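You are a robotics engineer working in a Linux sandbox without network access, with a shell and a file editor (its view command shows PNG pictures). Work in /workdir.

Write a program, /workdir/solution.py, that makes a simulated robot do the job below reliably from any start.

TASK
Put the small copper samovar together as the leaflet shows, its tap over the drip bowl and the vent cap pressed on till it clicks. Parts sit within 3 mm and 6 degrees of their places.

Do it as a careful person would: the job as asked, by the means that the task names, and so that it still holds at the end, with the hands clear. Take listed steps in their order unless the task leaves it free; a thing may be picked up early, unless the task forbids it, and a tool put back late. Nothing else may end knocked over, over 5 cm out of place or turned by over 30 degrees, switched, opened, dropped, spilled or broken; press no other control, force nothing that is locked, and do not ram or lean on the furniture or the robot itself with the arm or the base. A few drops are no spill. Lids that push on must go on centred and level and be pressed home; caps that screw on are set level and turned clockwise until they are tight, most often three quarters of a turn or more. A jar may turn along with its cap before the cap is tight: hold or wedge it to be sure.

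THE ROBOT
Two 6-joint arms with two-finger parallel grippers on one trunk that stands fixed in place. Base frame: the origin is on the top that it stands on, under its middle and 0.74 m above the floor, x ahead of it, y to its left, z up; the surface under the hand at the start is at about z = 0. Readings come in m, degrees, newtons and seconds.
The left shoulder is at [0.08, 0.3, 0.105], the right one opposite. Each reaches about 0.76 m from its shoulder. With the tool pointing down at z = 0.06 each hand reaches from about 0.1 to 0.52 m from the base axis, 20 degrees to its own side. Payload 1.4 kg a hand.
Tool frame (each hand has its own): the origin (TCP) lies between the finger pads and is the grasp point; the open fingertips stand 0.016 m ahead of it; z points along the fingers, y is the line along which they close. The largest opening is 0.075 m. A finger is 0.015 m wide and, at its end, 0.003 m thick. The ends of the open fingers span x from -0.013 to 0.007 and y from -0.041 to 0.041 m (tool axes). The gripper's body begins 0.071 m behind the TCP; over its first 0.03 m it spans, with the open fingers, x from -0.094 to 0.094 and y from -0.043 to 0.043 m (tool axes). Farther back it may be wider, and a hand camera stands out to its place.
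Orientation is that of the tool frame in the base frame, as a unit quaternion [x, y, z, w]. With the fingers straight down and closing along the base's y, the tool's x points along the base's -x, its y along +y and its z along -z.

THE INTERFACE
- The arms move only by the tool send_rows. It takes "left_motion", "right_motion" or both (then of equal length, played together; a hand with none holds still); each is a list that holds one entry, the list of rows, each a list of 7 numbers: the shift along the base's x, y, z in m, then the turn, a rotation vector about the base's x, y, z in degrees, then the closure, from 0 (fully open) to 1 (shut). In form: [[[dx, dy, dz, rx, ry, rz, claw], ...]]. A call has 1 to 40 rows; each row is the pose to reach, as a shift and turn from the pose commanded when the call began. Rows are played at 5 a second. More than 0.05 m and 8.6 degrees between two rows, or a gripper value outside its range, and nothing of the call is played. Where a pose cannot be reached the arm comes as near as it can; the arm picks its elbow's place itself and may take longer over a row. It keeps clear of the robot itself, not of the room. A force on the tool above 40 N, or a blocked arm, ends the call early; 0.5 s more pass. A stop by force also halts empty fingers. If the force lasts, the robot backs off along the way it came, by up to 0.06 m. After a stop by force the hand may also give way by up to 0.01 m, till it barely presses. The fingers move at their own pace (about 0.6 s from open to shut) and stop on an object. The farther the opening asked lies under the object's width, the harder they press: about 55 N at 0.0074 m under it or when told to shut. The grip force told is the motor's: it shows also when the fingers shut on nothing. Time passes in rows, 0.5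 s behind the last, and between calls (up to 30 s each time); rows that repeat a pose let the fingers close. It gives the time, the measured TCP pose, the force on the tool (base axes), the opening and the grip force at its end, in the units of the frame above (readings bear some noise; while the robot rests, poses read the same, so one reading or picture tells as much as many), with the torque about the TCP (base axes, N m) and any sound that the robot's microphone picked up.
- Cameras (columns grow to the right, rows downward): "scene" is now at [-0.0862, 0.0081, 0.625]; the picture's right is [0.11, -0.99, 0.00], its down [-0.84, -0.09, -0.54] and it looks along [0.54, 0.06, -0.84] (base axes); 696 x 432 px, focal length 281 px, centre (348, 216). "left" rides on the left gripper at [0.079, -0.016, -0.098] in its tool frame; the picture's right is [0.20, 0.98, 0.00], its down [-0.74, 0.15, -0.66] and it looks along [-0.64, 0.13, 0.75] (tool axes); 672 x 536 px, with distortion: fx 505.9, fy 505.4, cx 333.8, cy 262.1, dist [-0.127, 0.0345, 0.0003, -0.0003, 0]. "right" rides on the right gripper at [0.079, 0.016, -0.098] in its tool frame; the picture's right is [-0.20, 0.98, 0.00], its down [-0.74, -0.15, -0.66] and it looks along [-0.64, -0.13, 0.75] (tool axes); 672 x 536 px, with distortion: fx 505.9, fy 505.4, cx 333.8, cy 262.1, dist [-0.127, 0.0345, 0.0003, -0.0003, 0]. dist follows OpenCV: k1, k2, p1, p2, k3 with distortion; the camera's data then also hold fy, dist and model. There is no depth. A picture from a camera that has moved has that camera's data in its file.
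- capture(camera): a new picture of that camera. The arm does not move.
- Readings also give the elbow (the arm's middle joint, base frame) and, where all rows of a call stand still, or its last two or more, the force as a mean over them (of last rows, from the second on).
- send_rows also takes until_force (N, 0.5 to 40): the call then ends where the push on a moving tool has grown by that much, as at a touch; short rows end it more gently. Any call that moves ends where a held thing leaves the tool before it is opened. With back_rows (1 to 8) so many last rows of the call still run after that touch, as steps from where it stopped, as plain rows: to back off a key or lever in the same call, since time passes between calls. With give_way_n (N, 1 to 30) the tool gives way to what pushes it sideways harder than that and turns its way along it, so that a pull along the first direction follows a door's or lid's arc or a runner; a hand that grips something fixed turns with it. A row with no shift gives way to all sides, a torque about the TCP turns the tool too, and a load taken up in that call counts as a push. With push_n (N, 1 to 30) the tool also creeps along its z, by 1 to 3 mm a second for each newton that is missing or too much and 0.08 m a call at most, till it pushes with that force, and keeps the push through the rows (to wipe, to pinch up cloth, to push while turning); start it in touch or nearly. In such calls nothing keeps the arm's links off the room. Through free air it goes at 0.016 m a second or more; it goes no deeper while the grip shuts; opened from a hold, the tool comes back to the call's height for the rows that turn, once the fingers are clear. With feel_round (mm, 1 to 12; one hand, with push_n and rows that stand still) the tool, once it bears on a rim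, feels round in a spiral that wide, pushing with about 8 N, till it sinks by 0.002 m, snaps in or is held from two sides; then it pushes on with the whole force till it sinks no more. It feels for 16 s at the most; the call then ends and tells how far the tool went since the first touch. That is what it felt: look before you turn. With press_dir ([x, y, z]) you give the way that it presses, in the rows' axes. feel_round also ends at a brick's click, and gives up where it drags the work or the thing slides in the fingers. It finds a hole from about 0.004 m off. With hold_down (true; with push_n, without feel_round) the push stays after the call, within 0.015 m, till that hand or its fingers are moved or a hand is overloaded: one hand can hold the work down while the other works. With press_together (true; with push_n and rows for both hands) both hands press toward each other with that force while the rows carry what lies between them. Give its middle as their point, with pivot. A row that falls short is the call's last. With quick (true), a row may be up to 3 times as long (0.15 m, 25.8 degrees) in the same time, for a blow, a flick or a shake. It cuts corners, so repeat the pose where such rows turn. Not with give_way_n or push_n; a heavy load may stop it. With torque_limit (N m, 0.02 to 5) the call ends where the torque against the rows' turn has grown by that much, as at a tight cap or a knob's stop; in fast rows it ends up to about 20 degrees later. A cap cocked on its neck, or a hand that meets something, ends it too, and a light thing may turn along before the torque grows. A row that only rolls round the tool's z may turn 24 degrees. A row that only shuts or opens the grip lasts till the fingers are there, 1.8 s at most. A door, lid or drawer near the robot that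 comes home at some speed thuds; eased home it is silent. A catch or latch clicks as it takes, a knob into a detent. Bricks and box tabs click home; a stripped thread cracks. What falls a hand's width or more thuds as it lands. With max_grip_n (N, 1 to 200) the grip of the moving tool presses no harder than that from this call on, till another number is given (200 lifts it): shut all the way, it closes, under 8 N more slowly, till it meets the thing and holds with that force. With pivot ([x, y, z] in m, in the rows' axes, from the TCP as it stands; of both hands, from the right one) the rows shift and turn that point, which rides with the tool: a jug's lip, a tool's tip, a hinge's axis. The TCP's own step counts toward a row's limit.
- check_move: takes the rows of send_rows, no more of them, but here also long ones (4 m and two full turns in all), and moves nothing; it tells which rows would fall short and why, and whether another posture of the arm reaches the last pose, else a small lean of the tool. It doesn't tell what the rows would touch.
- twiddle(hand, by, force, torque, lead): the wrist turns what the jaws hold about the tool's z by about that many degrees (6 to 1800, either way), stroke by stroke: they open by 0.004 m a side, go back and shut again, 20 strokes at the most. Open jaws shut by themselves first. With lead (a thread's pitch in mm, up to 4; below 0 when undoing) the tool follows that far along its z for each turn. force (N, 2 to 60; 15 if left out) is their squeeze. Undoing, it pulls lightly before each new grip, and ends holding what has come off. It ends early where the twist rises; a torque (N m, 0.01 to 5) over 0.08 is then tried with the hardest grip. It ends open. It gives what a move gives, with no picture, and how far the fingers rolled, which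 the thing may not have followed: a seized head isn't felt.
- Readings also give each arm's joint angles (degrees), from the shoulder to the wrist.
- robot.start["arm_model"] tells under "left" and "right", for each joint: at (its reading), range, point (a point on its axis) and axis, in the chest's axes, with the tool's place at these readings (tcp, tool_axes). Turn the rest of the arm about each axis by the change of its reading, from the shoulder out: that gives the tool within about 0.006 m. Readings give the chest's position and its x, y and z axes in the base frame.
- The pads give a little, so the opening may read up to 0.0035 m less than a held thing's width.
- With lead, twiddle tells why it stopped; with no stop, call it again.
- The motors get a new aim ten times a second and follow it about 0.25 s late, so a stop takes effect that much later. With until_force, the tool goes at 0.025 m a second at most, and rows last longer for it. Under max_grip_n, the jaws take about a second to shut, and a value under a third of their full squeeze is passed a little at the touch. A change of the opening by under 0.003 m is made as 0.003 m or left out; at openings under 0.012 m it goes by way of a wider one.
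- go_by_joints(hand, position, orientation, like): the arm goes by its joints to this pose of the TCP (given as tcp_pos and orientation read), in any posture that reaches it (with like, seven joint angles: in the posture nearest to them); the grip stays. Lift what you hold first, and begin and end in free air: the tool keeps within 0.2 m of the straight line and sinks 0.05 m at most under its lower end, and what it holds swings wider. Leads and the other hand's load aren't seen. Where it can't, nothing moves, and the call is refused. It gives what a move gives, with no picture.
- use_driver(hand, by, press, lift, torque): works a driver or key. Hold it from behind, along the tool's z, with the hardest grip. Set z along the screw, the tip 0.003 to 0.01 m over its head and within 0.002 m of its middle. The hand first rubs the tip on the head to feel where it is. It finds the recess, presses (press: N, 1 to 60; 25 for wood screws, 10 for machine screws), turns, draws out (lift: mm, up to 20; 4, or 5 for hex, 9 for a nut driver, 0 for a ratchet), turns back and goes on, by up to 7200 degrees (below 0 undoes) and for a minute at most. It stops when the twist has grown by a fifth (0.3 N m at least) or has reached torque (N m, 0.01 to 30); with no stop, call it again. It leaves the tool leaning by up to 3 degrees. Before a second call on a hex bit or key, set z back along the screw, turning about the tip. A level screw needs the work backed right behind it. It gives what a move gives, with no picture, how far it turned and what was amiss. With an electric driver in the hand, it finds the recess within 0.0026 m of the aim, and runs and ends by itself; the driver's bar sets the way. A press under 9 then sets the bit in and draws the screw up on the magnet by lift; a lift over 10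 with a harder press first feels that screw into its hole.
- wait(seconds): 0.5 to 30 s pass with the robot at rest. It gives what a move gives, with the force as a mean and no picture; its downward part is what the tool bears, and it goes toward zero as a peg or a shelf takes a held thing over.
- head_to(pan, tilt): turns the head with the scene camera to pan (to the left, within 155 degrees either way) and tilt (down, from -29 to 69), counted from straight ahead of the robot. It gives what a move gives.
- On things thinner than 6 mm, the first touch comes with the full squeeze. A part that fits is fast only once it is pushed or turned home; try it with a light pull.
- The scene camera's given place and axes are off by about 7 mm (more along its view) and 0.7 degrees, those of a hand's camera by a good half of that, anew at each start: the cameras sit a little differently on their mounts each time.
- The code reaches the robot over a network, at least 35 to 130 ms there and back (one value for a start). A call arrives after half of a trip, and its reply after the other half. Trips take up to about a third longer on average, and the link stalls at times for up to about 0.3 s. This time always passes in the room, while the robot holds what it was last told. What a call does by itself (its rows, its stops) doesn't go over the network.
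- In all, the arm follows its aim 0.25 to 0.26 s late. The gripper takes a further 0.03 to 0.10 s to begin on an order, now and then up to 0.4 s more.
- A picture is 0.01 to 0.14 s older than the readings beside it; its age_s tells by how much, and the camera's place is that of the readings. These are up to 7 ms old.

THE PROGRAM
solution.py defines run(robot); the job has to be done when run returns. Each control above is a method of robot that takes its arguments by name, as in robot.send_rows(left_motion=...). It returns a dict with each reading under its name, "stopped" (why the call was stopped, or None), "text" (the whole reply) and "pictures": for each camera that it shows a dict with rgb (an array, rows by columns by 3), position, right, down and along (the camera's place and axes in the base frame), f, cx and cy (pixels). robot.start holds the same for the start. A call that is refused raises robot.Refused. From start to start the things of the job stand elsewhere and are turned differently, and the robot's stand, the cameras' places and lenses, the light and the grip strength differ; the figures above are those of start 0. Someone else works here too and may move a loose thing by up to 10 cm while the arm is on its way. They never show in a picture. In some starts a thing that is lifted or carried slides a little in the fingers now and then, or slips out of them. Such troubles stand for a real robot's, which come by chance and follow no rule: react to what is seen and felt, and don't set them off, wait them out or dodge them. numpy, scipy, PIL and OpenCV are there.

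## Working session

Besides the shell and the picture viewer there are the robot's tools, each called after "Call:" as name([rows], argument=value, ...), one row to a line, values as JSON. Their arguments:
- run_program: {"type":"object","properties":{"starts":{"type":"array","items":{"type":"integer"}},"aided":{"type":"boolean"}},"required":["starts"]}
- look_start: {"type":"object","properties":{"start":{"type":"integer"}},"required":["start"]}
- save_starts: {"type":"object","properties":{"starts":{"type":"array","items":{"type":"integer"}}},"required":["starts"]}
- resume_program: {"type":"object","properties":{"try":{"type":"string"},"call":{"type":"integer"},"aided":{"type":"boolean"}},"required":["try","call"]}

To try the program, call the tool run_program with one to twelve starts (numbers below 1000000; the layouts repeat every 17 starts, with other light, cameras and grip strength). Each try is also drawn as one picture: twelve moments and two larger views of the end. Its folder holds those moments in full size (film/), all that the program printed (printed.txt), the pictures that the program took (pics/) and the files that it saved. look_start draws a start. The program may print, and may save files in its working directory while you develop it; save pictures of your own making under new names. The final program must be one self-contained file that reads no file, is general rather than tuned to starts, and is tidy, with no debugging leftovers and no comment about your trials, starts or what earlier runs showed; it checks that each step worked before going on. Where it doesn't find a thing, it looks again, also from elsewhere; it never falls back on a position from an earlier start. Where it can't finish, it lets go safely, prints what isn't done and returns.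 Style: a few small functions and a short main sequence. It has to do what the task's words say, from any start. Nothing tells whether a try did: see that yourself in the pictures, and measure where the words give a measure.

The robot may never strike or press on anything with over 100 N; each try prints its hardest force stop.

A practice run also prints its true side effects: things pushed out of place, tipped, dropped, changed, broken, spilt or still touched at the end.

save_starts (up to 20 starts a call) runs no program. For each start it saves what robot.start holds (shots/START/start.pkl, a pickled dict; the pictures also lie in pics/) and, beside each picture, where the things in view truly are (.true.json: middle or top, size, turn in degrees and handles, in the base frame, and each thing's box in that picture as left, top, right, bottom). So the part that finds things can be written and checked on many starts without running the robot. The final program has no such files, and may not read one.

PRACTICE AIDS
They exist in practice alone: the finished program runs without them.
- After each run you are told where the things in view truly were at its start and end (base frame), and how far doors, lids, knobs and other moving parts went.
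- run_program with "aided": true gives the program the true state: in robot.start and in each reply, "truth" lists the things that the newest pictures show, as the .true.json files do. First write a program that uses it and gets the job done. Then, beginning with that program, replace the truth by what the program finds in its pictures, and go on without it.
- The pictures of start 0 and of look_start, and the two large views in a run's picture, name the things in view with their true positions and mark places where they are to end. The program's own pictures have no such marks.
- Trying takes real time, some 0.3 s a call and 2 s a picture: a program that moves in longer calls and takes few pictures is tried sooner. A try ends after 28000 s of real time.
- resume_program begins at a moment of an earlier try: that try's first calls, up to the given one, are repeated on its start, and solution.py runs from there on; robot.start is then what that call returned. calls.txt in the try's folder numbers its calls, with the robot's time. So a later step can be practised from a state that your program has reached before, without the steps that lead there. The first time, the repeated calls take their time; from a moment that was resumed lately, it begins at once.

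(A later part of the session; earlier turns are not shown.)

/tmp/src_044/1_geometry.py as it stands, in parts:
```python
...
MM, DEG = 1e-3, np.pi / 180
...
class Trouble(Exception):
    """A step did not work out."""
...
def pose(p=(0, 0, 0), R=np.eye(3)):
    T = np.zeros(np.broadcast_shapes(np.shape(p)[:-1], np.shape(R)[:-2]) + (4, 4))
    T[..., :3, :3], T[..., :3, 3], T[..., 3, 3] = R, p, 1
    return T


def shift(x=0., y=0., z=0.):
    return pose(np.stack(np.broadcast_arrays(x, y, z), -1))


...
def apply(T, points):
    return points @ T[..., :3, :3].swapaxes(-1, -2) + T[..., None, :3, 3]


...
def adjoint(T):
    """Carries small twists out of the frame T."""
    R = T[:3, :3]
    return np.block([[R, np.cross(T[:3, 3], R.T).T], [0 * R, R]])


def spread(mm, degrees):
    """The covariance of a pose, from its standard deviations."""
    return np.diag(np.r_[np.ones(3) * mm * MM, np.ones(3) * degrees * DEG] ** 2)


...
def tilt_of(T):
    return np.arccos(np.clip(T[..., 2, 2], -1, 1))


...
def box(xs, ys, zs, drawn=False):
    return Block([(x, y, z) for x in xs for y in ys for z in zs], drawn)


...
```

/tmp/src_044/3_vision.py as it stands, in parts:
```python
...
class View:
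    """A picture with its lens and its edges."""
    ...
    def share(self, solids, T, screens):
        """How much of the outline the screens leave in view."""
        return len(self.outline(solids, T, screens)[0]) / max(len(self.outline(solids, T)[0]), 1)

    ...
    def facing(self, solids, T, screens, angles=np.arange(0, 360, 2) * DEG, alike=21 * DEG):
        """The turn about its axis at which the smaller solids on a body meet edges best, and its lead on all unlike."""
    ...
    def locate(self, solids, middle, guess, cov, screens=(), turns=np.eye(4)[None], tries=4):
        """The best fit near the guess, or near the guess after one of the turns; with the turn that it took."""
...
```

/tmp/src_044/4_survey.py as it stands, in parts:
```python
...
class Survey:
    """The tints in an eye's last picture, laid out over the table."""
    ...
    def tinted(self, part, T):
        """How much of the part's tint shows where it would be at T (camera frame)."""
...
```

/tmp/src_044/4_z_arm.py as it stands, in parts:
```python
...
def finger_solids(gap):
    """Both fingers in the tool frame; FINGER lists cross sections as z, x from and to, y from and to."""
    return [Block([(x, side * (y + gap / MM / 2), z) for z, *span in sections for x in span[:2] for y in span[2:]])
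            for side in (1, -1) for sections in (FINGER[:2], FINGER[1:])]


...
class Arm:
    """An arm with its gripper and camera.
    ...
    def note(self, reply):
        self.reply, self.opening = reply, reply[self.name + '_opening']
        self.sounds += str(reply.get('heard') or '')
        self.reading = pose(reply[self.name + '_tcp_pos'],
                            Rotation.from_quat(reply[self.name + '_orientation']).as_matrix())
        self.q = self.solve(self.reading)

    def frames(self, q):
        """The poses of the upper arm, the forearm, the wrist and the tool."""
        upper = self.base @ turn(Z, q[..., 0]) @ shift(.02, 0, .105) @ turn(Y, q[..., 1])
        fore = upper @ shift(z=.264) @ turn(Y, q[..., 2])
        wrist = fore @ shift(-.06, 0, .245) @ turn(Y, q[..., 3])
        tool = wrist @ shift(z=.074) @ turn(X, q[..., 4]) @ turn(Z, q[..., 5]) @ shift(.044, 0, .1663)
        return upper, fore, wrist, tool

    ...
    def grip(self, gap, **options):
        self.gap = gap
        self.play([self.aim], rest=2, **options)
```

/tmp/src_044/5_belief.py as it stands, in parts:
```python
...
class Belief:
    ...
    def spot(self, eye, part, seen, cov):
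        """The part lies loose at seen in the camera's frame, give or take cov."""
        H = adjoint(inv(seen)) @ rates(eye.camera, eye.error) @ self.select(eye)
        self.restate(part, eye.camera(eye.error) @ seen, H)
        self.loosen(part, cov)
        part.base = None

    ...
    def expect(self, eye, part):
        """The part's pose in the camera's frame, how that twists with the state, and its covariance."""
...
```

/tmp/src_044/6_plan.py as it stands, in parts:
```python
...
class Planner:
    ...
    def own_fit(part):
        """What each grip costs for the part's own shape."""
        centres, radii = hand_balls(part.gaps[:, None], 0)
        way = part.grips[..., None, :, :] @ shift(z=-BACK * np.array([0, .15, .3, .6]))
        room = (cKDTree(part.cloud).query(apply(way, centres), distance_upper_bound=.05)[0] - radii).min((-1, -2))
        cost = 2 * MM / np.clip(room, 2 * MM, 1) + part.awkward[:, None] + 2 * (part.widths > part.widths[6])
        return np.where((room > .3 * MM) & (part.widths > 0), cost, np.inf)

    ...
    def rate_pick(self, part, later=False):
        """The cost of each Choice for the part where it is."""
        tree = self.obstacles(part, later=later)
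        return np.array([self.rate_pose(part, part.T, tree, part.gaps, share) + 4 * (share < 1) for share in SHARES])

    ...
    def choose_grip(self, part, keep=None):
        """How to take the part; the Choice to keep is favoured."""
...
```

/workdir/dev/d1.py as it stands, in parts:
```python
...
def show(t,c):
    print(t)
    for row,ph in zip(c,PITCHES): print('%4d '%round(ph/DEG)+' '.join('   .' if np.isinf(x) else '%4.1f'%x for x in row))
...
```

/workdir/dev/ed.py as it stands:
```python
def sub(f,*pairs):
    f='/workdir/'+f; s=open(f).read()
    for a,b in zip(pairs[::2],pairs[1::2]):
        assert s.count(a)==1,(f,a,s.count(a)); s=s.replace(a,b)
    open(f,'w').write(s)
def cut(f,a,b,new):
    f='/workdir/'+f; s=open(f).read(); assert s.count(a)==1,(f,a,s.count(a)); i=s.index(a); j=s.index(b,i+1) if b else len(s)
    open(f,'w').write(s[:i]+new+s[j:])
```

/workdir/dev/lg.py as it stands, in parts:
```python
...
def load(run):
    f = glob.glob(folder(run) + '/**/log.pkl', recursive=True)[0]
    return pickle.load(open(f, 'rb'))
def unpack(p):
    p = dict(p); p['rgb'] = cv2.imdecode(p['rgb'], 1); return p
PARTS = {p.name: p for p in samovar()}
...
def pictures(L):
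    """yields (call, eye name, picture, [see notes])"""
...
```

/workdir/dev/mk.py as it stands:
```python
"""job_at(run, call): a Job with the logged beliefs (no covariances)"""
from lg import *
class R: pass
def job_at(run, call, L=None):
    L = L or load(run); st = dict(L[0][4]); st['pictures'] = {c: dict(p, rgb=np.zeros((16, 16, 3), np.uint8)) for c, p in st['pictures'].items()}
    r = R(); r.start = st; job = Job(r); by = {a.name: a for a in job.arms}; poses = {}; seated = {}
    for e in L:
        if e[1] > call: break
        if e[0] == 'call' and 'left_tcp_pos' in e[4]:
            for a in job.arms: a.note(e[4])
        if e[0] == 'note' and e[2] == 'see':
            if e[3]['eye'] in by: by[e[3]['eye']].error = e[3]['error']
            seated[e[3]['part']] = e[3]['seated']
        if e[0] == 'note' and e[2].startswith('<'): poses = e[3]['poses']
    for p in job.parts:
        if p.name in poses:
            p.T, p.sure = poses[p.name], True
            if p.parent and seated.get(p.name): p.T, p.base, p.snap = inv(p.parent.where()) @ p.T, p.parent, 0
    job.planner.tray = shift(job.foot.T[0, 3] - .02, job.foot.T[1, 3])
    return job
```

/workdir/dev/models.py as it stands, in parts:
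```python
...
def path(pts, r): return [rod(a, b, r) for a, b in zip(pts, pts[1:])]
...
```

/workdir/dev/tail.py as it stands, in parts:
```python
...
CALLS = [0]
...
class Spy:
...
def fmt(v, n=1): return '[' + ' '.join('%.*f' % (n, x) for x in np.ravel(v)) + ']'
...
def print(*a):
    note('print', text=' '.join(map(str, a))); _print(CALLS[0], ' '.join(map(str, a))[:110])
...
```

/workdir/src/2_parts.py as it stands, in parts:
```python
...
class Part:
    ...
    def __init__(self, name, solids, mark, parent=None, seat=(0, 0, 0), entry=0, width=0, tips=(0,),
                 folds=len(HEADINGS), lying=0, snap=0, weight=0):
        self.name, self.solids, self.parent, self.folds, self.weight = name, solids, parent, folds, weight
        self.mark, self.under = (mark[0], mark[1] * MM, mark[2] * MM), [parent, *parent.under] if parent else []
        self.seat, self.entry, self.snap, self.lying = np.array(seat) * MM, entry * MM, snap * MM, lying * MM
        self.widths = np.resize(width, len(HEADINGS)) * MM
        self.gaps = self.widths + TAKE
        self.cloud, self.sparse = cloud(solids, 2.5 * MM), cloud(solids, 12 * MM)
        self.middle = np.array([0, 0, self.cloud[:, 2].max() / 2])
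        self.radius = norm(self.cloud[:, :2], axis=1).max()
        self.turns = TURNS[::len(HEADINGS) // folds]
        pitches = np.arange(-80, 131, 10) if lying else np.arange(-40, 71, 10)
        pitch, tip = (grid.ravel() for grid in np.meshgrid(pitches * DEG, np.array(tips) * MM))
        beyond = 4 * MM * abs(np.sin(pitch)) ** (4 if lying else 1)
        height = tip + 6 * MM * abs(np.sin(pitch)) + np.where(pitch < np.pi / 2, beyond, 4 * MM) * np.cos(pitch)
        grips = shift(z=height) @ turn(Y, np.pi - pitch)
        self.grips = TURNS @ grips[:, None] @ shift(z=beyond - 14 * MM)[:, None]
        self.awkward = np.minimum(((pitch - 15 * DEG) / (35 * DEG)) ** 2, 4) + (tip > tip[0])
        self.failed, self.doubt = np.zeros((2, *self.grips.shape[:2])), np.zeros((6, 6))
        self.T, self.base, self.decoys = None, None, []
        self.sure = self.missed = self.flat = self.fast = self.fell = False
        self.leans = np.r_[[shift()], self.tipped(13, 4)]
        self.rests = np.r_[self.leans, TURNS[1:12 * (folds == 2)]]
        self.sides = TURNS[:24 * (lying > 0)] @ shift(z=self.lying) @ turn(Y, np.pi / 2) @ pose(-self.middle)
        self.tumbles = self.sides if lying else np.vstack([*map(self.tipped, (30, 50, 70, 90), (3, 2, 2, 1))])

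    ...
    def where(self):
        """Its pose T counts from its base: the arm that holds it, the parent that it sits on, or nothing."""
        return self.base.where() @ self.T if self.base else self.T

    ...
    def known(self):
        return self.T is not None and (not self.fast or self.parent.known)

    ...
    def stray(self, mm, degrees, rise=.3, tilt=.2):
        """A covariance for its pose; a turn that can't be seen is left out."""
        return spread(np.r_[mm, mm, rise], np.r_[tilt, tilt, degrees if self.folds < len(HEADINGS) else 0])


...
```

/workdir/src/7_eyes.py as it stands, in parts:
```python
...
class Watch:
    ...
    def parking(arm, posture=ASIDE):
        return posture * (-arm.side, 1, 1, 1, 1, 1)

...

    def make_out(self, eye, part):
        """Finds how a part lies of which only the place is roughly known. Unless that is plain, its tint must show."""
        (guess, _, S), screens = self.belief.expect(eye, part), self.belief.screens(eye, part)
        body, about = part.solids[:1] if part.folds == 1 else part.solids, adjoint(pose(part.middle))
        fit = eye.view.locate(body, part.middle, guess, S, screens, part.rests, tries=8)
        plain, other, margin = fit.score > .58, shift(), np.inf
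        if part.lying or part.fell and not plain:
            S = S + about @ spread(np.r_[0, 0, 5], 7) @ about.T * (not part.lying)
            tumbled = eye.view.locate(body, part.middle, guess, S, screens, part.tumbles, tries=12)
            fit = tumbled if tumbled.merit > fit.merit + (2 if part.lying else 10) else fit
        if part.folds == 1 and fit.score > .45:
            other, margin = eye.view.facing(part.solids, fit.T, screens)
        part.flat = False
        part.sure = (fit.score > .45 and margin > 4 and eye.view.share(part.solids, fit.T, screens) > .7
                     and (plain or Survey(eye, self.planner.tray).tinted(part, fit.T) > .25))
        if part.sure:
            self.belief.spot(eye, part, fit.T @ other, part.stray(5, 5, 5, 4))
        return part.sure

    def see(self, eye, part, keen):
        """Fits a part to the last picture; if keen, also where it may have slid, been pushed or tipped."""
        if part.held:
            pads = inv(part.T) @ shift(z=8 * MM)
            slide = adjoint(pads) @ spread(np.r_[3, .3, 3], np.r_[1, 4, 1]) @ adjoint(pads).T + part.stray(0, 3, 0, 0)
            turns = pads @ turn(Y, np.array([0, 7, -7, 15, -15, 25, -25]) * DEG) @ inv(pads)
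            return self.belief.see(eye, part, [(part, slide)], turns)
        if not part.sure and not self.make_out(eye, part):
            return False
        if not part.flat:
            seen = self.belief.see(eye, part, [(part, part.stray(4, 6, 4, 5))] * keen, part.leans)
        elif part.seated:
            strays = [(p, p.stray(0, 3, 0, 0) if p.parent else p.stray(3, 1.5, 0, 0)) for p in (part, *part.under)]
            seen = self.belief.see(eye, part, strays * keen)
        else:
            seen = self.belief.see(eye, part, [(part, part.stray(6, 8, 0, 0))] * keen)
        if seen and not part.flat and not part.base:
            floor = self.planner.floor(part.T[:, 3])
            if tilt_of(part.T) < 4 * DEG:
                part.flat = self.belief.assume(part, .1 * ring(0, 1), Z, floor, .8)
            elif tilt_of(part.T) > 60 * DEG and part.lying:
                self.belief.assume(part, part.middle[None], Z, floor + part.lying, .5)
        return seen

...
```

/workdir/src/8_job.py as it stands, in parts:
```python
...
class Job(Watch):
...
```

View /tmp/m.png

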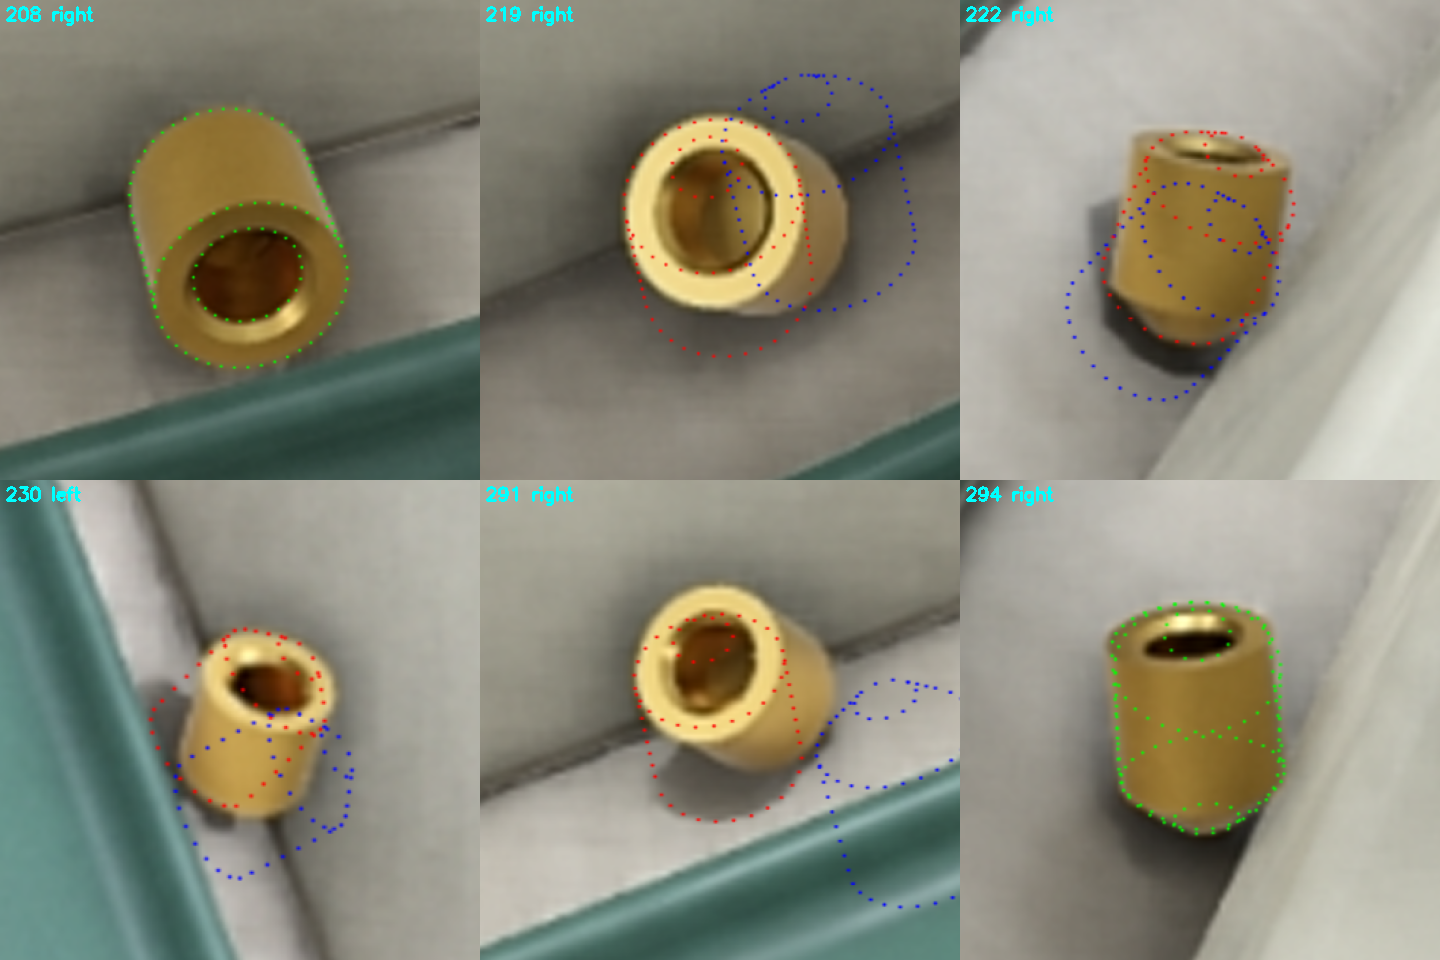

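View /tmp/m2.png

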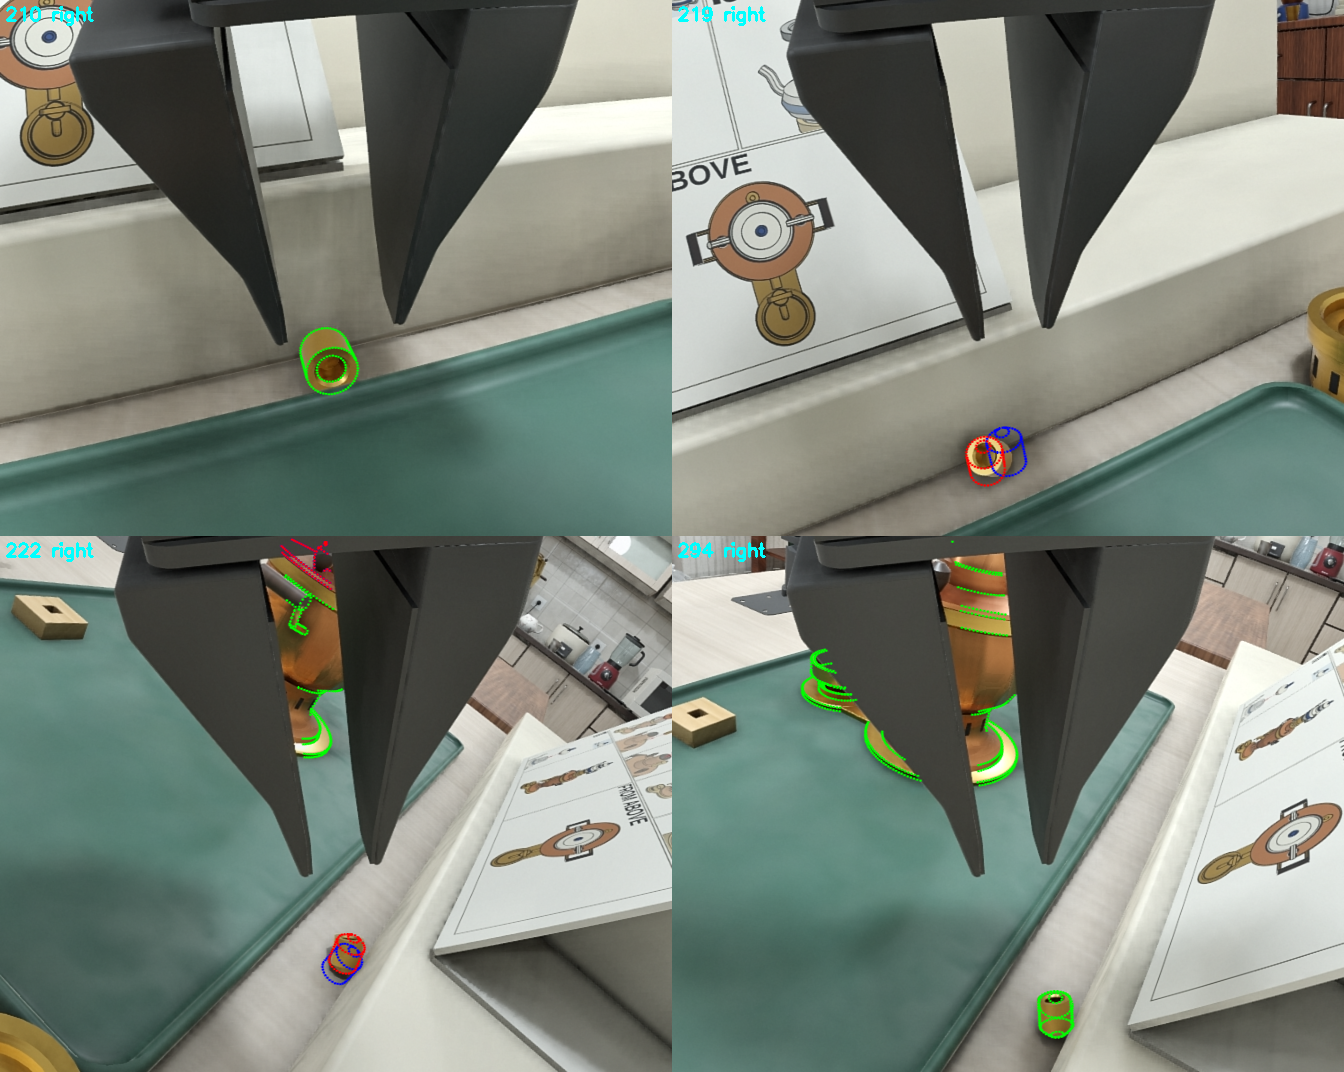

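```bash
cd /workdir/dev; cat > /tmp/t2.py <<'EOF'
import sys; sys.path.insert(0,'/workdir/dev')
from mk import *
import time
L=load('045_start3008'); part=PARTS['vent cap']
class Eye: pass
tum=np.vstack([*map(part.tipped,(30,50,70,90,115,140,180),(3,2,2,1,2,2,24))]); print(len(tum))
best=None
for c,eye,p,notes in pictures(L):
  for x in [x for x in notes if x['moved']=='MAKEOUT' and x['part']=='vent cap' and c>216]:
    E=Eye(); V=E.view=View(unpack(p)); E.error=0; E.camera=lambda e:x['camera']; Sv=Survey(E,shift(.38,.11))
    screens=[(PARTS[k].solids if k!='hand' else finger_solids(x['opening']) + [box((-95, 28), (-90, 90), (-72, -90))],T) for k,T in x['screens']]
    about=adjoint(pose(part.middle)); t=time.time()
    tu=V.locate(part.solids,part.middle,x['guess'],x['S']+about@spread(np.r_[0,0,2],7)@about.T,screens,tum,tries=12)
    W=x['camera']@tu.T
    print(c,eye,['%.2f %.0f'%s for s in x['scores']],'tu %.2f %.0f'%tu[:2],'tilt %.0f'%(tilt_of(W)/DEG),fmt(W[:3,2],2),fmt(apply(W,part.middle)*1e3,0),'share %.2f tint %.2f'%(V.share(part.solids,tu.T,screens),Sv.tinted(part,tu.T)),'%.1fs'%(time.time()-t))
    if best is None or tu.merit>best[0]: best=tu.merit,W
job=job_at('045_start3008',294,L); cap=job.parts[6]; P=job.planner
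for a in job.arms: a.q=job.parking(a)
print(P.tray[:3,3])
for dx in (0,-3,-6,-10,-100):
    cap.T=shift(dx*MM,-.1*(dx<-50),.006*(dx<-50))@best[1]; cap.T[2,3]-=apply(cap.T,cap.cloud)[:,2].min()-.006*(dx<-50); t=time.time()
    print(dx,np.isfinite(P.rate_pick(cap)+P.own_fit(cap)).sum(),end=' ')
    try: print(P.choose_grip(cap),time.time()-t)
    except Trouble as e: print(e,time.time()-t)
EOF
OMP_NUM_THREADS=1 python3 /tmp/t2.py
```

```text
81
219 right ['0.43 7', '0.40 5'] tu 0.78 31 tilt 139 [0.54 -0.38 -0.75] [578 -61 14] share 1.00 tint 0.85 2.7s
222 right ['0.33 1', '0.42 7'] tu 0.59 18 tilt 140 [0.52 -0.39 -0.77] [584 -65 9] share 1.00 tint 0.95 0.9s
227 left ['0.00 -inf', '0.00 -inf'] tu 0.70 13 tilt 135 [-0.71 -0.04 -0.70] [588 -73 10] share 0.30 tint 0.00 1.0s
230 left ['0.31 0', '0.38 3'] tu 0.71 20 tilt 140 [0.53 -0.36 -0.77] [579 -65 12] share 1.00 tint 0.96 0.7s
236 right ['0.21 -6', '0.28 -7'] tu 0.50 11 tilt 136 [0.01 -0.70 -0.72] [267 -6 16] share 1.00 tint 0.02 0.7s
238 right ['0.21 -7', '0.27 -4'] tu 0.48 8 tilt 44 [0.69 0.00 0.72] [271 -11 20] share 1.00 tint 0.09 0.8s
243 left ['0.26 -6', '0.27 -5'] tu 0.46 6 tilt 132 [0.00 0.74 -0.67] [265 -21 19] share 1.00 tint 0.01 0.6s
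245 left ['0.24 -4', '0.35 -1'] tu 0.55 12 tilt 39 [0.63 0.00 0.77] [274 -13 18] share 1.00 tint 0.33 0.9s
261 left ['0.28 -4', '0.22 -5'] tu 0.47 10 tilt 50 [0.76 -0.01 0.64] [277 -17 11] share 1.00 tint 0.04 0.6s
263 left ['0.26 -3', '0.32 1'] tu 0.45 7 tilt 114 [0.92 -0.01 -0.40] [266 -15 14] share 1.00 tint 0.02 1.0s
268 right ['0.19 -7', '0.50 5'] tu 0.53 14 tilt 49 [-0.01 0.76 0.65] [289 -18 14] share 1.00 tint 0.02 0.6s
270 right ['0.27 -3', '0.57 14'] tu 0.47 9 tilt 106 [0.00 0.96 -0.28] [282 -26 11] share 1.00 tint 0.02 1.3s
291 right ['0.44 3', '0.44 -2'] tu 0.77 23 tilt 138 [0.56 -0.37 -0.75] [577 -65 13] share 1.00 tint 0.99 0.7s
294 right ['0.51 4', '0.57 10'] tu 0.64 17 tilt 140 [0.52 -0.38 -0.77] [583 -67 11] share 1.00 tint 0.98 0.6s
296 right ['0.45 5', '0.49 10'] tu 0.62 21 tilt 138 [0.53 -0.41 -0.75] [583 -66 11] share 1.00 tint 0.99 0.6s
298 right ['0.47 5', '0.48 9'] tu 0.61 20 tilt 141 [0.52 -0.36 -0.77] [583 -65 10] share 1.00 tint 0.98 0.5s
300 right ['0.52 8', '0.57 14'] tu 0.60 18 tilt 140 [0.52 -0.39 -0.76] [583 -65 10] share 1.00 tint 0.99 0.5s
[0.38713   0.1094358 0.       ]
0 0 no grip reaches the vent cap 28.287150144577026
-3 0 no grip reaches the vent cap 27.94333505630493
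-6 0 no grip reaches the vent cap 28.10864281654358
-10 0 no grip reaches the vent cap 30.241270780563354
-100 6 Choice(share=np.int64(0), hand=np.int64(1), grip=np.int64(21), heading=np.int64(0)) 30.372374773025513
```

```bash
cd /workdir; cat > /tmp/e6.py <<'EOF'
import sys; sys.path.insert(0,'/workdir/dev')
from ed import *
cut('src/7_eyes.py','    def make_out(self, eye, part):','    def see(self, eye, part, keen):','''    def make_out(self, eye, part):
        """Finds how a part lies of which only the place is roughly known. Unless that is plain, its tint must show."""
        def locate(turns, degrees=0):
            cov = S + about @ spread(degrees * DEG * part.middle[2] / MM, degrees) @ about.T
            return eye.view.locate(body, part.middle, guess, cov, screens, turns, tries=10)

        (guess, _, S), screens = self.belief.expect(eye, part), self.belief.screens(eye, part)
        body, about = part.solids[:1] if part.folds == 1 else part.solids, adjoint(pose(part.middle))
        fit = locate(part.rests)
        plain, other, margin = fit.score > .58, shift(), np.inf
        if part.lying and (lying := locate(part.sides)).merit > fit.merit + 2:
            fit = lying
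        if part.fell and (tumbled := locate(part.tumbles, 7)).merit > max(fit.merit + 4, 15):
            fit = tumbled
        if part.folds == 1 and fit.score > .45:
            other, margin = eye.view.facing(part.solids, fit.T, screens)
        part.flat = False
        part.sure = (fit.score > .45 and margin > 4 and eye.view.share(part.solids, fit.T, screens) > .7
                     and (plain or Survey(eye, self.planner.tray).tinted(part, fit.T) > .25))
        if part.sure:
            self.belief.spot(eye, part, fit.T @ other, part.stray(5, 5, 5, 4))
        return part.sure

''')
sub('src/7_eyes.py','elif tilt_of(part.T) > 60 * DEG and part.lying:','elif part.lying and abs(part.T[2, 2]) < .5:')
sub('src/2_parts.py','self.tumbles = self.sides if lying else np.vstack([*map(self.tipped, (30, 50, 70, 90), (3, 2, 2, 1))])',
 'self.tumbles = np.vstack([*map(self.tipped, (30, 50, 70, 90, 115, 140, 180), (3, 2, 2, 1, 2, 2, 24))])')
EOF
python3 /tmp/e6.py
cat > dev/x_drop.py <<'EOF'

DROPS, RNG = {}, np.random.default_rng(5)
WANT = {'vent cap': 4, 'tap key': 3, 'teapot lid': 3, 'tank': 1, 'lid': 1}
_swing, _keep = Arm.swing, Spy.keep
def swing(self, *postures):
    part = self.load
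    if part and DROPS.get(part.name, 0) < WANT.get(part.name, 2):
        DROPS[part.name] = DROPS.get(part.name, 0) + 1
        rng = np.random.default_rng(int(self.reading[0, 3] * 1e6) % 9973)
        if rng.random() < .45:
            way = np.linspace(self.q, postures[0], 60); P = self.frames(way)[3][:, :3, 3]
            ok = (norm((P - P[0])[:, :2], axis=1) < rng.uniform(.02, .1)) & (P[:, 2] - P[0, 2] < .04)
            _swing(self, way[max(1, np.argmin(np.r_[ok, False]) - 1)])
        note('drop', part=part.name, at=part.where())
        self.grip(self.span + 5 * MM); self.grip(0)
        raise Trouble('dropped ' + part.name)
    _swing(self, *postures)
Arm.swing = swing
def keep(s, name, kw, r):
    _keep(s, name, kw, r)
    if CALLS[0] > 1000: raise RuntimeError('enough')
Spy.keep = keep
_move = Job.move
def move(self, part, until):
    try: _move(self, part, until)
    except Trouble:
        if DROPS.get(part.name) != WANT.get(part.name, 2): raise
        WANT[part.name] = 0; _move(self, part, until)
Job.move = move
_print2 = print
def print(*a):
    if 'dropped' in str(a[0]): note('print', text=a[0])
    else: _print2(*a)
EOF
./build.sh tail x_drop
```

```text
(no output)
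```

Call:
run_program(starts=[2020,2022,2024,2026,2028,2031], aided=true)

```text
start 2020: the program ran to its end; ended at 1475 s after 522 calls; force stops 0; side effects: none; picture: runs/046_start2020/film.png
truly, at the start (base frame, m): iron grate middle [0.148, 0.013, 0.012], turned 93.0 degrees; brass drip bowl middle [0.267, 0.358, 0.019], turned -149.0 degrees; copper samovar tank middle [0.431, 0.417, 0.07], turned 168.0 degrees; brass tap key middle [0.202, -0.002, 0.022], turned -98.0 degrees; copper samovar lid middle [0.46, -0.03, 0.02], turned -90.0 degrees; brass crown middle [0.47, -0.15, 0.024], turned -90.0 degrees; small white teapot middle [0.345, -0.105, 0.034], turned -90.0 degrees; steel tea infuser middle [0.185, 0.146, 0.02], turned 26.0 degrees; small teapot lid middle [0.45, -0.271, 0.013], turned -152.0 degrees; brass vent cap middle [0.374, 0.2, 0.015], turned 173.0 degrees; samovar foot middle [0.36, 0.11, 0.028], turned -90.0 degrees; green tray middle [0.38, 0.11, 0.01], turned -90.0 degrees; samovar leaflet middle [0.699, 0.114, 0.193], turned -88.0 degrees
truly, at the end (base frame, m): brass drip bowl middle [0.292, 0.111, 0.024], turned 127.0 degrees; copper samovar tank middle [0.373, 0.11, 0.104], turned -90.0 degrees; brass tap key middle [0.167, 0.009, 0.008], turned -154.0 degrees; copper samovar lid middle [0.46, -0.03, 0.02], turned -90.0 degrees; brass crown middle [0.47, -0.15, 0.024], turned -90.0 degrees; small white teapot middle [0.345, -0.105, 0.034], turned -90.0 degrees; steel tea infuser middle [0.185, 0.146, 0.02], turned 26.0 degrees; small teapot lid middle [0.45, -0.271, 0.013], turned -152.0 degrees; brass vent cap middle [0.163, -0.06, 0.009], turned 116.0 degrees; brass weight of 500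 g middle [0.25, 0.9, 0.039], turned 90.0 degrees; brass weight of 200 g middle [0.25, 0.958, 0.031], turned 90.0 degrees
356 Trying again: no grip reaches the tap key.
356 Trying again: no grip reaches the tap key.
366 Trying again: no grip reaches the tap key.
366 Trying again: no grip reaches the tap key.
366 Trying again: no grip reaches the tap key.
366 Trying again: no grip reaches the tap key.
427 Trying again: the tap key is nowhere to be seen.
435 Trying again: no grip reaches the tap key.
435 Trying again: no grip reaches the tap key.
435 Trying again: no grip reaches the tap key.
521 Trying again: the tap key is nowhere to be seen.
521 Stopped: the tap key could not be put in its place.
522 Not in place: tap key, lid, vent cap, crown, teapot, infuser, teapot lid.
522 calls 522 cpu 807 clock 1474.9

start 2022: the program ran to its end; ended at 2601 s after 1001 calls; force stops 0; side effects: none; picture: runs/046_start2022/film.png
truly, at the start (base frame, m): iron grate middle [0.164, 0.068, 0.012], turned 0.0 degrees; copper samovar tank middle [0.429, 0.3, 0.07], turned -90.0 degrees; brass tap key middle [0.501, 0.104, 0.028], turned 68.0 degrees; copper samovar lid middle [0.46, -0.03, 0.02], turned -90.0 degrees; brass crown middle [0.526, -0.235, 0.018], turned 88.0 degrees; small white teapot middle [0.154, -0.046, 0.028], turned -106.0 degrees; steel tea infuser middle [0.3, 0.219, 0.026], turned -169.0 degrees; small teapot lid middle [0.339, -0.266, 0.013], turned 136.0 degrees; brass vent cap middle [0.571, -0.073, 0.008], turned 84.0 degrees; samovar foot middle [0.36, 0.11, 0.028], turned -90.0 degrees; green tray middle [0.38, 0.11, 0.01], turned -90.0 degrees; samovar leaflet middle [0.698, 0.115, 0.193], turned -91.0 degrees
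truly, at the end (base frame, m): brass drip bowl middle [0.291, 0.111, 0.024], turned 100.0 degrees; copper samovar tank middle [0.374, 0.111, 0.104], turned -90.0 degrees; brass tap key middle [0.504, -0.298, 0.011], turned 2.0 degrees; copper samovar lid middle [0.46, -0.03, 0.02], turned -90.0 degrees; brass crown middle [0.526, -0.235, 0.018], turned 88.0 degrees; small white teapot middle [0.154, -0.046, 0.028], turned -106.0 degrees; steel tea infuser middle [0.3, 0.219, 0.026], turned -169.0 degrees; small teapot lid middle [0.339, -0.266, 0.013], turned 136.0 degrees; brass vent cap middle [0.571, -0.073, 0.008], turned 84.0 degrees; samovar foot middle [0.36, 0.11, 0.028], turned -90.0 degrees; green tray middle [0.38, 0.11, 0.01], turned -90.0 degrees; samovar leaflet middle [0.698, 0.115, 0.193], turned -91.0 degrees
g again: the tap key is nowhere to be seen.
478 Trying again: the tap key is nowhere to be seen.
557 Trying again: the tap key is nowhere to be seen.
657 Trying again: the tap key is nowhere to be seen.
751 Trying again: the tap key is nowhere to be seen.
860 Trying again: the tap key is nowhere to be seen.
938 Trying again: the tap key is nowhere to be seen.
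Traceback (most recent call last):
  File "solution.py", line 1761, in run
    try: _run(Spy(robot))
         ~~~~^^^^^^^^^^^^
  File "solution.py", line 1679, in run
    job.put_on(job.undone()[0])
    ~~~~~~~~~~^^^^^^^^^^^^^^^^^
  File "solution.py", line 1633, in put_on
    self.move(part, until=lambda: part.done)
    ~~~~~~~~~^^^^^^^^^^^^^^^^^^^^^^^^^^^^^^^
  File "solution.py", line 1789, in move
    try: _move(self, part, until)
         ~~~~~^^^^^^^^^^^^^^^^^^^
  File "solution.py", line 1616, in move
    (self.inspect if part.base else self.find)(part)
    ~~~~~~~~~~~~~~~~~~~~~~~~~~~~~~~~~~~~~~~~~~^^^^^^
  File "solution.py", line 1745, in new
    r = old(self, *a, **k)
  File "solution.py", line 1359, in find
    for _ in chain([None], map(self.search, (ASIDE, RAISED, RAISED, ASIDE)), self.sweep(part)):
             ~~~~~^^^^^^^^^^^^^^^^^^^^^^^^^^^^^^^^^^^^^^^^^^^^^^^^^^^^^^^^^^^^^^^^^^^^^^^^^^^^
  File "solution.py", line 1349, in sweep
    if arm := next(self.visit(np.array([x, y, 0]), .07, 1), None):
              ~~~~^^^^^^^^^^^^^^^^^^^^^^^^^^^^^^^^^^^^^^^^^^^^^^^
  File "solution.py", line 1296, in visit
    self.go(arm, q)
    ~~~~~~~^^^^^^^^
  File "solution.py", line 1190, in go
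    arm.swing(*self.planner.route(arm, q))
    ~~~~~~~~~^^^^^^^^^^^^^^^^^^^^^^^^^^^^^
  File "solution.py", line 1781, in swing
    _swing(self, *postures)
    ~~~~~~^^^^^^^^^^^^^^^^^
  File "solution.py", line 755, in swing
    self.play(poses, rest=2)
    ~~~~~~~~~^^^^^^^^^^^^^^^
  File "solution.py", line 1755, in play
    try: _play(self, poses, *a, **k)
         ~~~~~^^^^^^^^^^^^^^^^^^^^^^
  File "solution.py", line 733, in play
    self.note(self.robot.send_rows(**{self.name + '_motion': [rows.tolist()]}, **options))
              ~~~~~~~~~~~~~~~~~~~~^^^^^^^^^^^^^^^^^^^^^^^^^^^^^^^^^^^^^^^^^^^^^^^^^^^^^^^
  File "solution.py", line 1714, in call
    s.keep(name, kw, r); return r
    ~~~~~~^^^^^^^^^^^^^
  File "solution.py", line 1785, in keep
    if CALLS[0] > 1000: raise RuntimeError('enough')
                        ^^^^^^^^^^^^^^^^^^^^^^^^^^^^
RuntimeError: enough
1001 calls 1001 cpu 719 clock 2600.9

start 2024: the program ran to its end; ended at 1442 s after 574 calls; force stops 0; side effects: none; picture: runs/046_start2024/film.png
truly, at the start (base frame, m): iron grate middle [0.264, 0.155, 0.018], turned 70.0 degrees; brass drip bowl middle [0.251, 0.243, 0.019], turned 138.0 degrees; copper samovar tank middle [0.432, 0.193, 0.07], turned 81.0 degrees; brass tap key middle [0.141, 0.135, 0.022], turned 115.0 degrees; copper samovar lid middle [0.46, -0.13, 0.02], turned -90.0 degrees; brass crown middle [0.506, -0.248, 0.024], turned 109.0 degrees; small white teapot middle [0.375, -0.27, 0.034], turned -90.0 degrees; steel tea infuser middle [0.149, 0.054, 0.02], turned 139.0 degrees; small teapot lid middle [0.198, -0.107, 0.016], turned -43.0 degrees; brass vent cap middle [0.365, -0.139, 0.015], turned -121.0 degrees; samovar foot middle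 [0.36, 0.01, 0.028], turned -90.0 degrees; green tray middle [0.38, 0.01, 0.01], turned -90.0 degrees; samovar leaflet middle [0.702, 0.021, 0.193], turned -89.0 degrees
truly, at the end (base frame, m): brass drip bowl middle [0.292, 0.011, 0.024], turned 75.0 degrees; copper samovar tank middle [0.373, 0.01, 0.104], turned -90.0 degrees; brass tap key middle [0.159, 0.171, 0.008], turned 155.0 degrees; copper samovar lid middle [0.46, -0.13, 0.02], turned -90.0 degrees; brass crown middle [0.506, -0.248, 0.024], turned 109.0 degrees; small white teapot middle [0.375, -0.27, 0.034], turned -90.0 degrees; steel tea infuser middle [0.149, 0.054, 0.02], turned 139.0 degrees; small teapot lid middle [0.198, -0.107, 0.016], turned -43.0 degrees; brass vent cap middle [0.365, -0.139, 0.015], turned -121.0 degrees
462 Trying again: the tap key is nowhere to be seen.
471 Trying again: no grip reaches the tap key.
471 Trying again: no grip reaches the tap key.
471 Trying again: no grip reaches the tap key.
471 Trying again: no grip reaches the tap key.
473 Trying again: no grip reaches the tap key.
473 Trying again: no grip reaches the tap key.
473 Trying again: no grip reaches the tap key.
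473 Trying again: no grip reaches the tap key.
572 Trying again: the tap key is nowhere to be seen.
572 Stopped: the tap key could not be put in its place.
574 Not in place: tap key, lid, vent cap, crown, teapot, infuser, teapot lid.
574 calls 574 cpu 595 clock 1441.6

start 2026: the program ran to its end; ended at 2328 s after 1001 calls; force stops 0; side effects: none; picture: runs/046_start2026/film.png
truly, at the start (base frame, m): iron grate middle [0.439, -0.043, 0.018], turned 56.0 degrees; brass drip bowl middle [0.12, -0.068, 0.013], turned -91.0 degrees; copper samovar tank middle [0.442, 0.091, 0.07], turned -92.0 degrees; copper samovar lid middle [0.46, -0.33, 0.02], turned -90.0 degrees; brass crown middle [0.481, -0.454, 0.024], turned -54.0 degrees; small white teapot middle [0.335, -0.567, 0.028], turned 54.0 degrees; steel tea infuser middle [0.308, -0.056, 0.026], turned -41.0 degrees; small teapot lid middle [0.112, -0.452, 0.013], turned 101.0 degrees; brass vent cap middle [0.144, -0.121, 0.009], turned 89.0 degrees; samovar foot middle [0.36, -0.19, 0.028], turned -90.0 degrees; green tray middle [0.38, -0.19, 0.01], turned -90.0 degrees; samovar leaflet middle [0.7, -0.185, 0.193], turned -89.0 degrees
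truly, at the end (base frame, m): brass drip bowl middle [0.291, -0.19, 0.024], turned -132.0 degrees; copper samovar tank middle [0.374, -0.191, 0.104], turned -90.0 degrees; copper samovar lid middle [0.46, -0.33, 0.02], turned -90.0 degrees; brass crown middle [0.481, -0.454, 0.024], turned -54.0 degrees; small white teapot middle [0.335, -0.567, 0.028], turned 54.0 degrees; steel tea infuser middle [0.308, -0.056, 0.026], turned -41.0 degrees; brass vent cap middle [0.144, -0.121, 0.009], turned 89.0 degrees; brass weight of 500 g middle [0.25, 0.6, 0.039], turned 90.0 degrees
where to be seen.
613 Trying again: the tap key is nowhere to be seen.
701 Trying again: the tap key is nowhere to be seen.
765 Trying again: the tap key is nowhere to be seen.
832 Trying again: the tap key is nowhere to be seen.
895 Trying again: the tap key is nowhere to be seen.
958 Trying again: the tap key is nowhere to be seen.
Traceback (most recent call last):
  File "solution.py", line 1761, in run
    try: _run(Spy(robot))
         ~~~~^^^^^^^^^^^^
  File "solution.py", line 1679, in run
    job.put_on(job.undone()[0])
    ~~~~~~~~~~^^^^^^^^^^^^^^^^^
  File "solution.py", line 1633, in put_on
    self.move(part, until=lambda: part.done)
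    ~~~~~~~~~^^^^^^^^^^^^^^^^^^^^^^^^^^^^^^^
  File "solution.py", line 1789, in move
    try: _move(self, part, until)
         ~~~~~^^^^^^^^^^^^^^^^^^^
  File "solution.py", line 1616, in move
    (self.inspect if part.base else self.find)(part)
    ~~~~~~~~~~~~~~~~~~~~~~~~~~~~~~~~~~~~~~~~~~^^^^^^
  File "solution.py", line 1745, in new
    r = old(self, *a, **k)
  File "solution.py", line 1361, in find
    if self.inspect(part):
       ~~~~~~~~~~~~^^^^^^
  File "solution.py", line 1745, in new
    r = old(self, *a, **k)
  File "solution.py", line 1301, in inspect
    for arm in self.visit(*part.bounds(), 2):
               ~~~~~~~~~~^^^^^^^^^^^^^^^^^^^
  File "solution.py", line 1293, in visit
    self.park(but=arm)
    ~~~~~~~~~^^^^^^^^^
  File "solution.py", line 1195, in park
    self.go(arm, self.parking(arm, posture))
    ~~~~~~~^^^^^^^^^^^^^^^^^^^^^^^^^^^^^^^^^
  File "solution.py", line 1190, in go
    arm.swing(*self.planner.route(arm, q))
    ~~~~~~~~~^^^^^^^^^^^^^^^^^^^^^^^^^^^^^
  File "solution.py", line 1781, in swing
    _swing(self, *postures)
    ~~~~~~^^^^^^^^^^^^^^^^^
  File "solution.py", line 755, in swing
    self.play(poses, rest=2)
    ~~~~~~~~~^^^^^^^^^^^^^^^
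  File "solution.py", line 1755, in play
    try: _play(self, poses, *a, **k)
         ~~~~~^^^^^^^^^^^^^^^^^^^^^^
  File "solution.py", line 733, in play
    self.note(self.robot.send_rows(**{self.name + '_motion': [rows.tolist()]}, **options))
              ~~~~~~~~~~~~~~~~~~~~^^^^^^^^^^^^^^^^^^^^^^^^^^^^^^^^^^^^^^^^^^^^^^^^^^^^^^^
  File "solution.py", line 1714, in call
    s.keep(name, kw, r); return r
    ~~~~~~^^^^^^^^^^^^^
  File "solution.py", line 1785, in keep
    if CALLS[0] > 1000: raise RuntimeError('enough')
                        ^^^^^^^^^^^^^^^^^^^^^^^^^^^^
RuntimeError: enough
1001 calls 1001 cpu 492 clock 2328.3

start 2028: the program ran to its end; ended at 2596 s after 1001 calls; force stops 0; side effects: none; picture: runs/046_start2028/film.png
truly, at the start (base frame, m): iron grate middle [0.178, -0.183, 0.012], turned -57.0 degrees; brass drip bowl middle [0.269, 0.297, 0.019], turned -141.0 degrees; copper samovar tank middle [0.454, 0.239, 0.07], turned -100.0 degrees; brass tap key middle [0.437, -0.383, 0.022], turned 150.0 degrees; copper samovar lid middle [0.46, -0.13, 0.02], turned -90.0 degrees; brass crown middle [0.534, -0.343, 0.018], turned -93.0 degrees; small white teapot middle [0.353, -0.271, 0.034], turned 88.0 degrees; steel tea infuser middle [0.137, 0.13, 0.02], turned 68.0 degrees; small teapot lid middle [0.27, -0.177, 0.019], turned -60.0 degrees; brass vent cap middle [0.335, -0.082, 0.015], turned -156.0 degrees; samovar foot middle [0.36, 0.01, 0.028], turned -90.0 degrees; green tray middle [0.38, 0.01, 0.01], turned -90.0 degrees; samovar leaflet middle [0.702, -0.017, 0.193], turned -88.0 degrees
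truly, at the end (base frame, m): brass drip bowl middle [0.291, 0.01, 0.024], turned 159.0 degrees; copper samovar tank middle [0.374, 0.009, 0.104], turned -91.0 degrees; brass tap key middle [0.458, -0.369, 0.008], turned -122.0 degrees; copper samovar lid middle [0.46, -0.13, 0.02], turned -90.0 degrees; brass crown middle [0.534, -0.343, 0.018], turned -93.0 degrees; small white teapot middle [0.353, -0.271, 0.034], turned 88.0 degrees; steel tea infuser middle [0.137, 0.13, 0.02], turned 68.0 degrees; small teapot lid middle [0.273, -0.179, 0.019], turned -59.0 degrees; brass vent cap middle [0.335, -0.082, 0.015], turned -156.0 degrees
ry: _move(self, part, until)
         ~~~~~^^^^^^^^^^^^^^^^^^^
  File "solution.py", line 1627, in move
    raise Trouble(f'the {part.name} could not be put in its place')
<run_path>.Trouble: the tap key could not be put in its place

During handling of the above exception, another exception occurred:

Traceback (most recent call last):
  File "solution.py", line 1761, in run
    try: _run(Spy(robot))
         ~~~~^^^^^^^^^^^^
  File "solution.py", line 1679, in run
    job.put_on(job.undone()[0])
    ~~~~~~~~~~^^^^^^^^^^^^^^^^^
  File "solution.py", line 1633, in put_on
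    self.move(part, until=lambda: part.done)
    ~~~~~~~~~^^^^^^^^^^^^^^^^^^^^^^^^^^^^^^^
  File "solution.py", line 1792, in move
    WANT[part.name] = 0; _move(self, part, until)
                         ~~~~~^^^^^^^^^^^^^^^^^^^
  File "solution.py", line 1616, in move
    (self.inspect if part.base else self.find)(part)
    ~~~~~~~~~~~~~~~~~~~~~~~~~~~~~~~~~~~~~~~~~~^^^^^^
  File "solution.py", line 1745, in new
    r = old(self, *a, **k)
  File "solution.py", line 1361, in find
    if self.inspect(part):
       ~~~~~~~~~~~~^^^^^^
  File "solution.py", line 1745, in new
    r = old(self, *a, **k)
  File "solution.py", line 1301, in inspect
    for arm in self.visit(*part.bounds(), 2):
               ~~~~~~~~~~^^^^^^^^^^^^^^^^^^^
  File "solution.py", line 1293, in visit
    self.park(but=arm)
    ~~~~~~~~~^^^^^^^^^
  File "solution.py", line 1195, in park
    self.go(arm, self.parking(arm, posture))
    ~~~~~~~^^^^^^^^^^^^^^^^^^^^^^^^^^^^^^^^^
  File "solution.py", line 1190, in go
    arm.swing(*self.planner.route(arm, q))
    ~~~~~~~~~^^^^^^^^^^^^^^^^^^^^^^^^^^^^^
  File "solution.py", line 1781, in swing
    _swing(self, *postures)
    ~~~~~~^^^^^^^^^^^^^^^^^
  File "solution.py", line 755, in swing
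    self.play(poses, rest=2)
    ~~~~~~~~~^^^^^^^^^^^^^^^
  File "solution.py", line 1755, in play
    try: _play(self, poses, *a, **k)
         ~~~~~^^^^^^^^^^^^^^^^^^^^^^
  File "solution.py", line 733, in play
    self.note(self.robot.send_rows(**{self.name + '_motion': [rows.tolist()]}, **options))
              ~~~~~~~~~~~~~~~~~~~~^^^^^^^^^^^^^^^^^^^^^^^^^^^^^^^^^^^^^^^^^^^^^^^^^^^^^^^
  File "solution.py", line 1714, in call
    s.keep(name, kw, r); return r
    ~~~~~~^^^^^^^^^^^^^
  File "solution.py", line 1785, in keep
    if CALLS[0] > 1000: raise RuntimeError('enough')
                        ^^^^^^^^^^^^^^^^^^^^^^^^^^^^
RuntimeError: enough
1001 calls 1001 cpu 775 clock 2595.8

start 2031: the program ran to its end; ended at 261 s after 79 calls; force stops 0; side effects: none; picture: runs/046_start2031/film.png
truly, at the start (base frame, m): iron grate middle [0.143, -0.022, 0.012], turned 117.0 degrees; brass drip bowl middle [0.28, 0.365, 0.013], turned 57.0 degrees; copper samovar tank middle [0.459, 0.202, 0.07], turned -7.0 degrees; brass tap key middle [0.045, -0.078, 0.022], turned 0.0 degrees; copper samovar lid middle [0.46, -0.13, 0.02], turned -90.0 degrees; brass crown middle [0.45, -0.247, 0.024], turned 149.0 degrees; small white teapot middle [0.345, -0.205, 0.034], turned -90.0 degrees; steel tea infuser middle [0.297, 0.183, 0.026], turned -90.0 degrees; small teapot lid middle [0.562, -0.184, 0.016], turned -180.0 degrees; brass vent cap middle [0.194, -0.22, 0.009], turned -15.0 degrees; samovar foot middle [0.36, 0.01, 0.028], turned -90.0 degrees; green tray middle [0.38, 0.01, 0.01], turned -90.0 degrees; samovar leaflet middle [0.698, -0.015, 0.193], turned -90.0 degrees
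truly, at the end (base frame, m): iron grate middle [0.203, -0.033, 0.021], turned 127.0 degrees; brass drip bowl middle [0.28, 0.365, 0.013], turned 57.0 degrees; copper samovar tank middle [0.459, 0.202, 0.07], turned -7.0 degrees; brass tap key middle [0.045, -0.078, 0.022], turned 0.0 degrees; copper samovar lid middle [0.46, -0.13, 0.02], turned -90.0 degrees; brass crown middle [0.45, -0.247, 0.024], turned 149.0 degrees; small white teapot middle [0.345, -0.205, 0.034], turned -90.0 degrees; steel tea infuser middle [0.297, 0.183, 0.026], turned -90.0 degrees; small teapot lid middle [0.562, -0.184, 0.016], turned -180.0 degrees; brass vent cap middle [0.194, -0.22, 0.009], turned -15.0 degrees
72 Trying again: no grip reaches the grate.
72 Trying again: no grip reaches the grate.
73 Trying again: no grip reaches the grate.
73 Trying again: no grip reaches the grate.
73 Trying again: no grip reaches the grate.
73 Trying again: no grip reaches the grate.
75 Trying again: no grip reaches the grate.
75 Trying again: no grip reaches the grate.
75 Trying again: no grip reaches the grate.
75 Trying again: no grip reaches the grate.
77 Trying again: no grip reaches the grate.
77 Stopped: the grate could not be put in its place.
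79 Not in place: grate, drip bowl, tank, tap key, lid, vent cap, crown, teapot, infuser, teapot lid.
79 calls 79 cpu 123 clock 261.4
```

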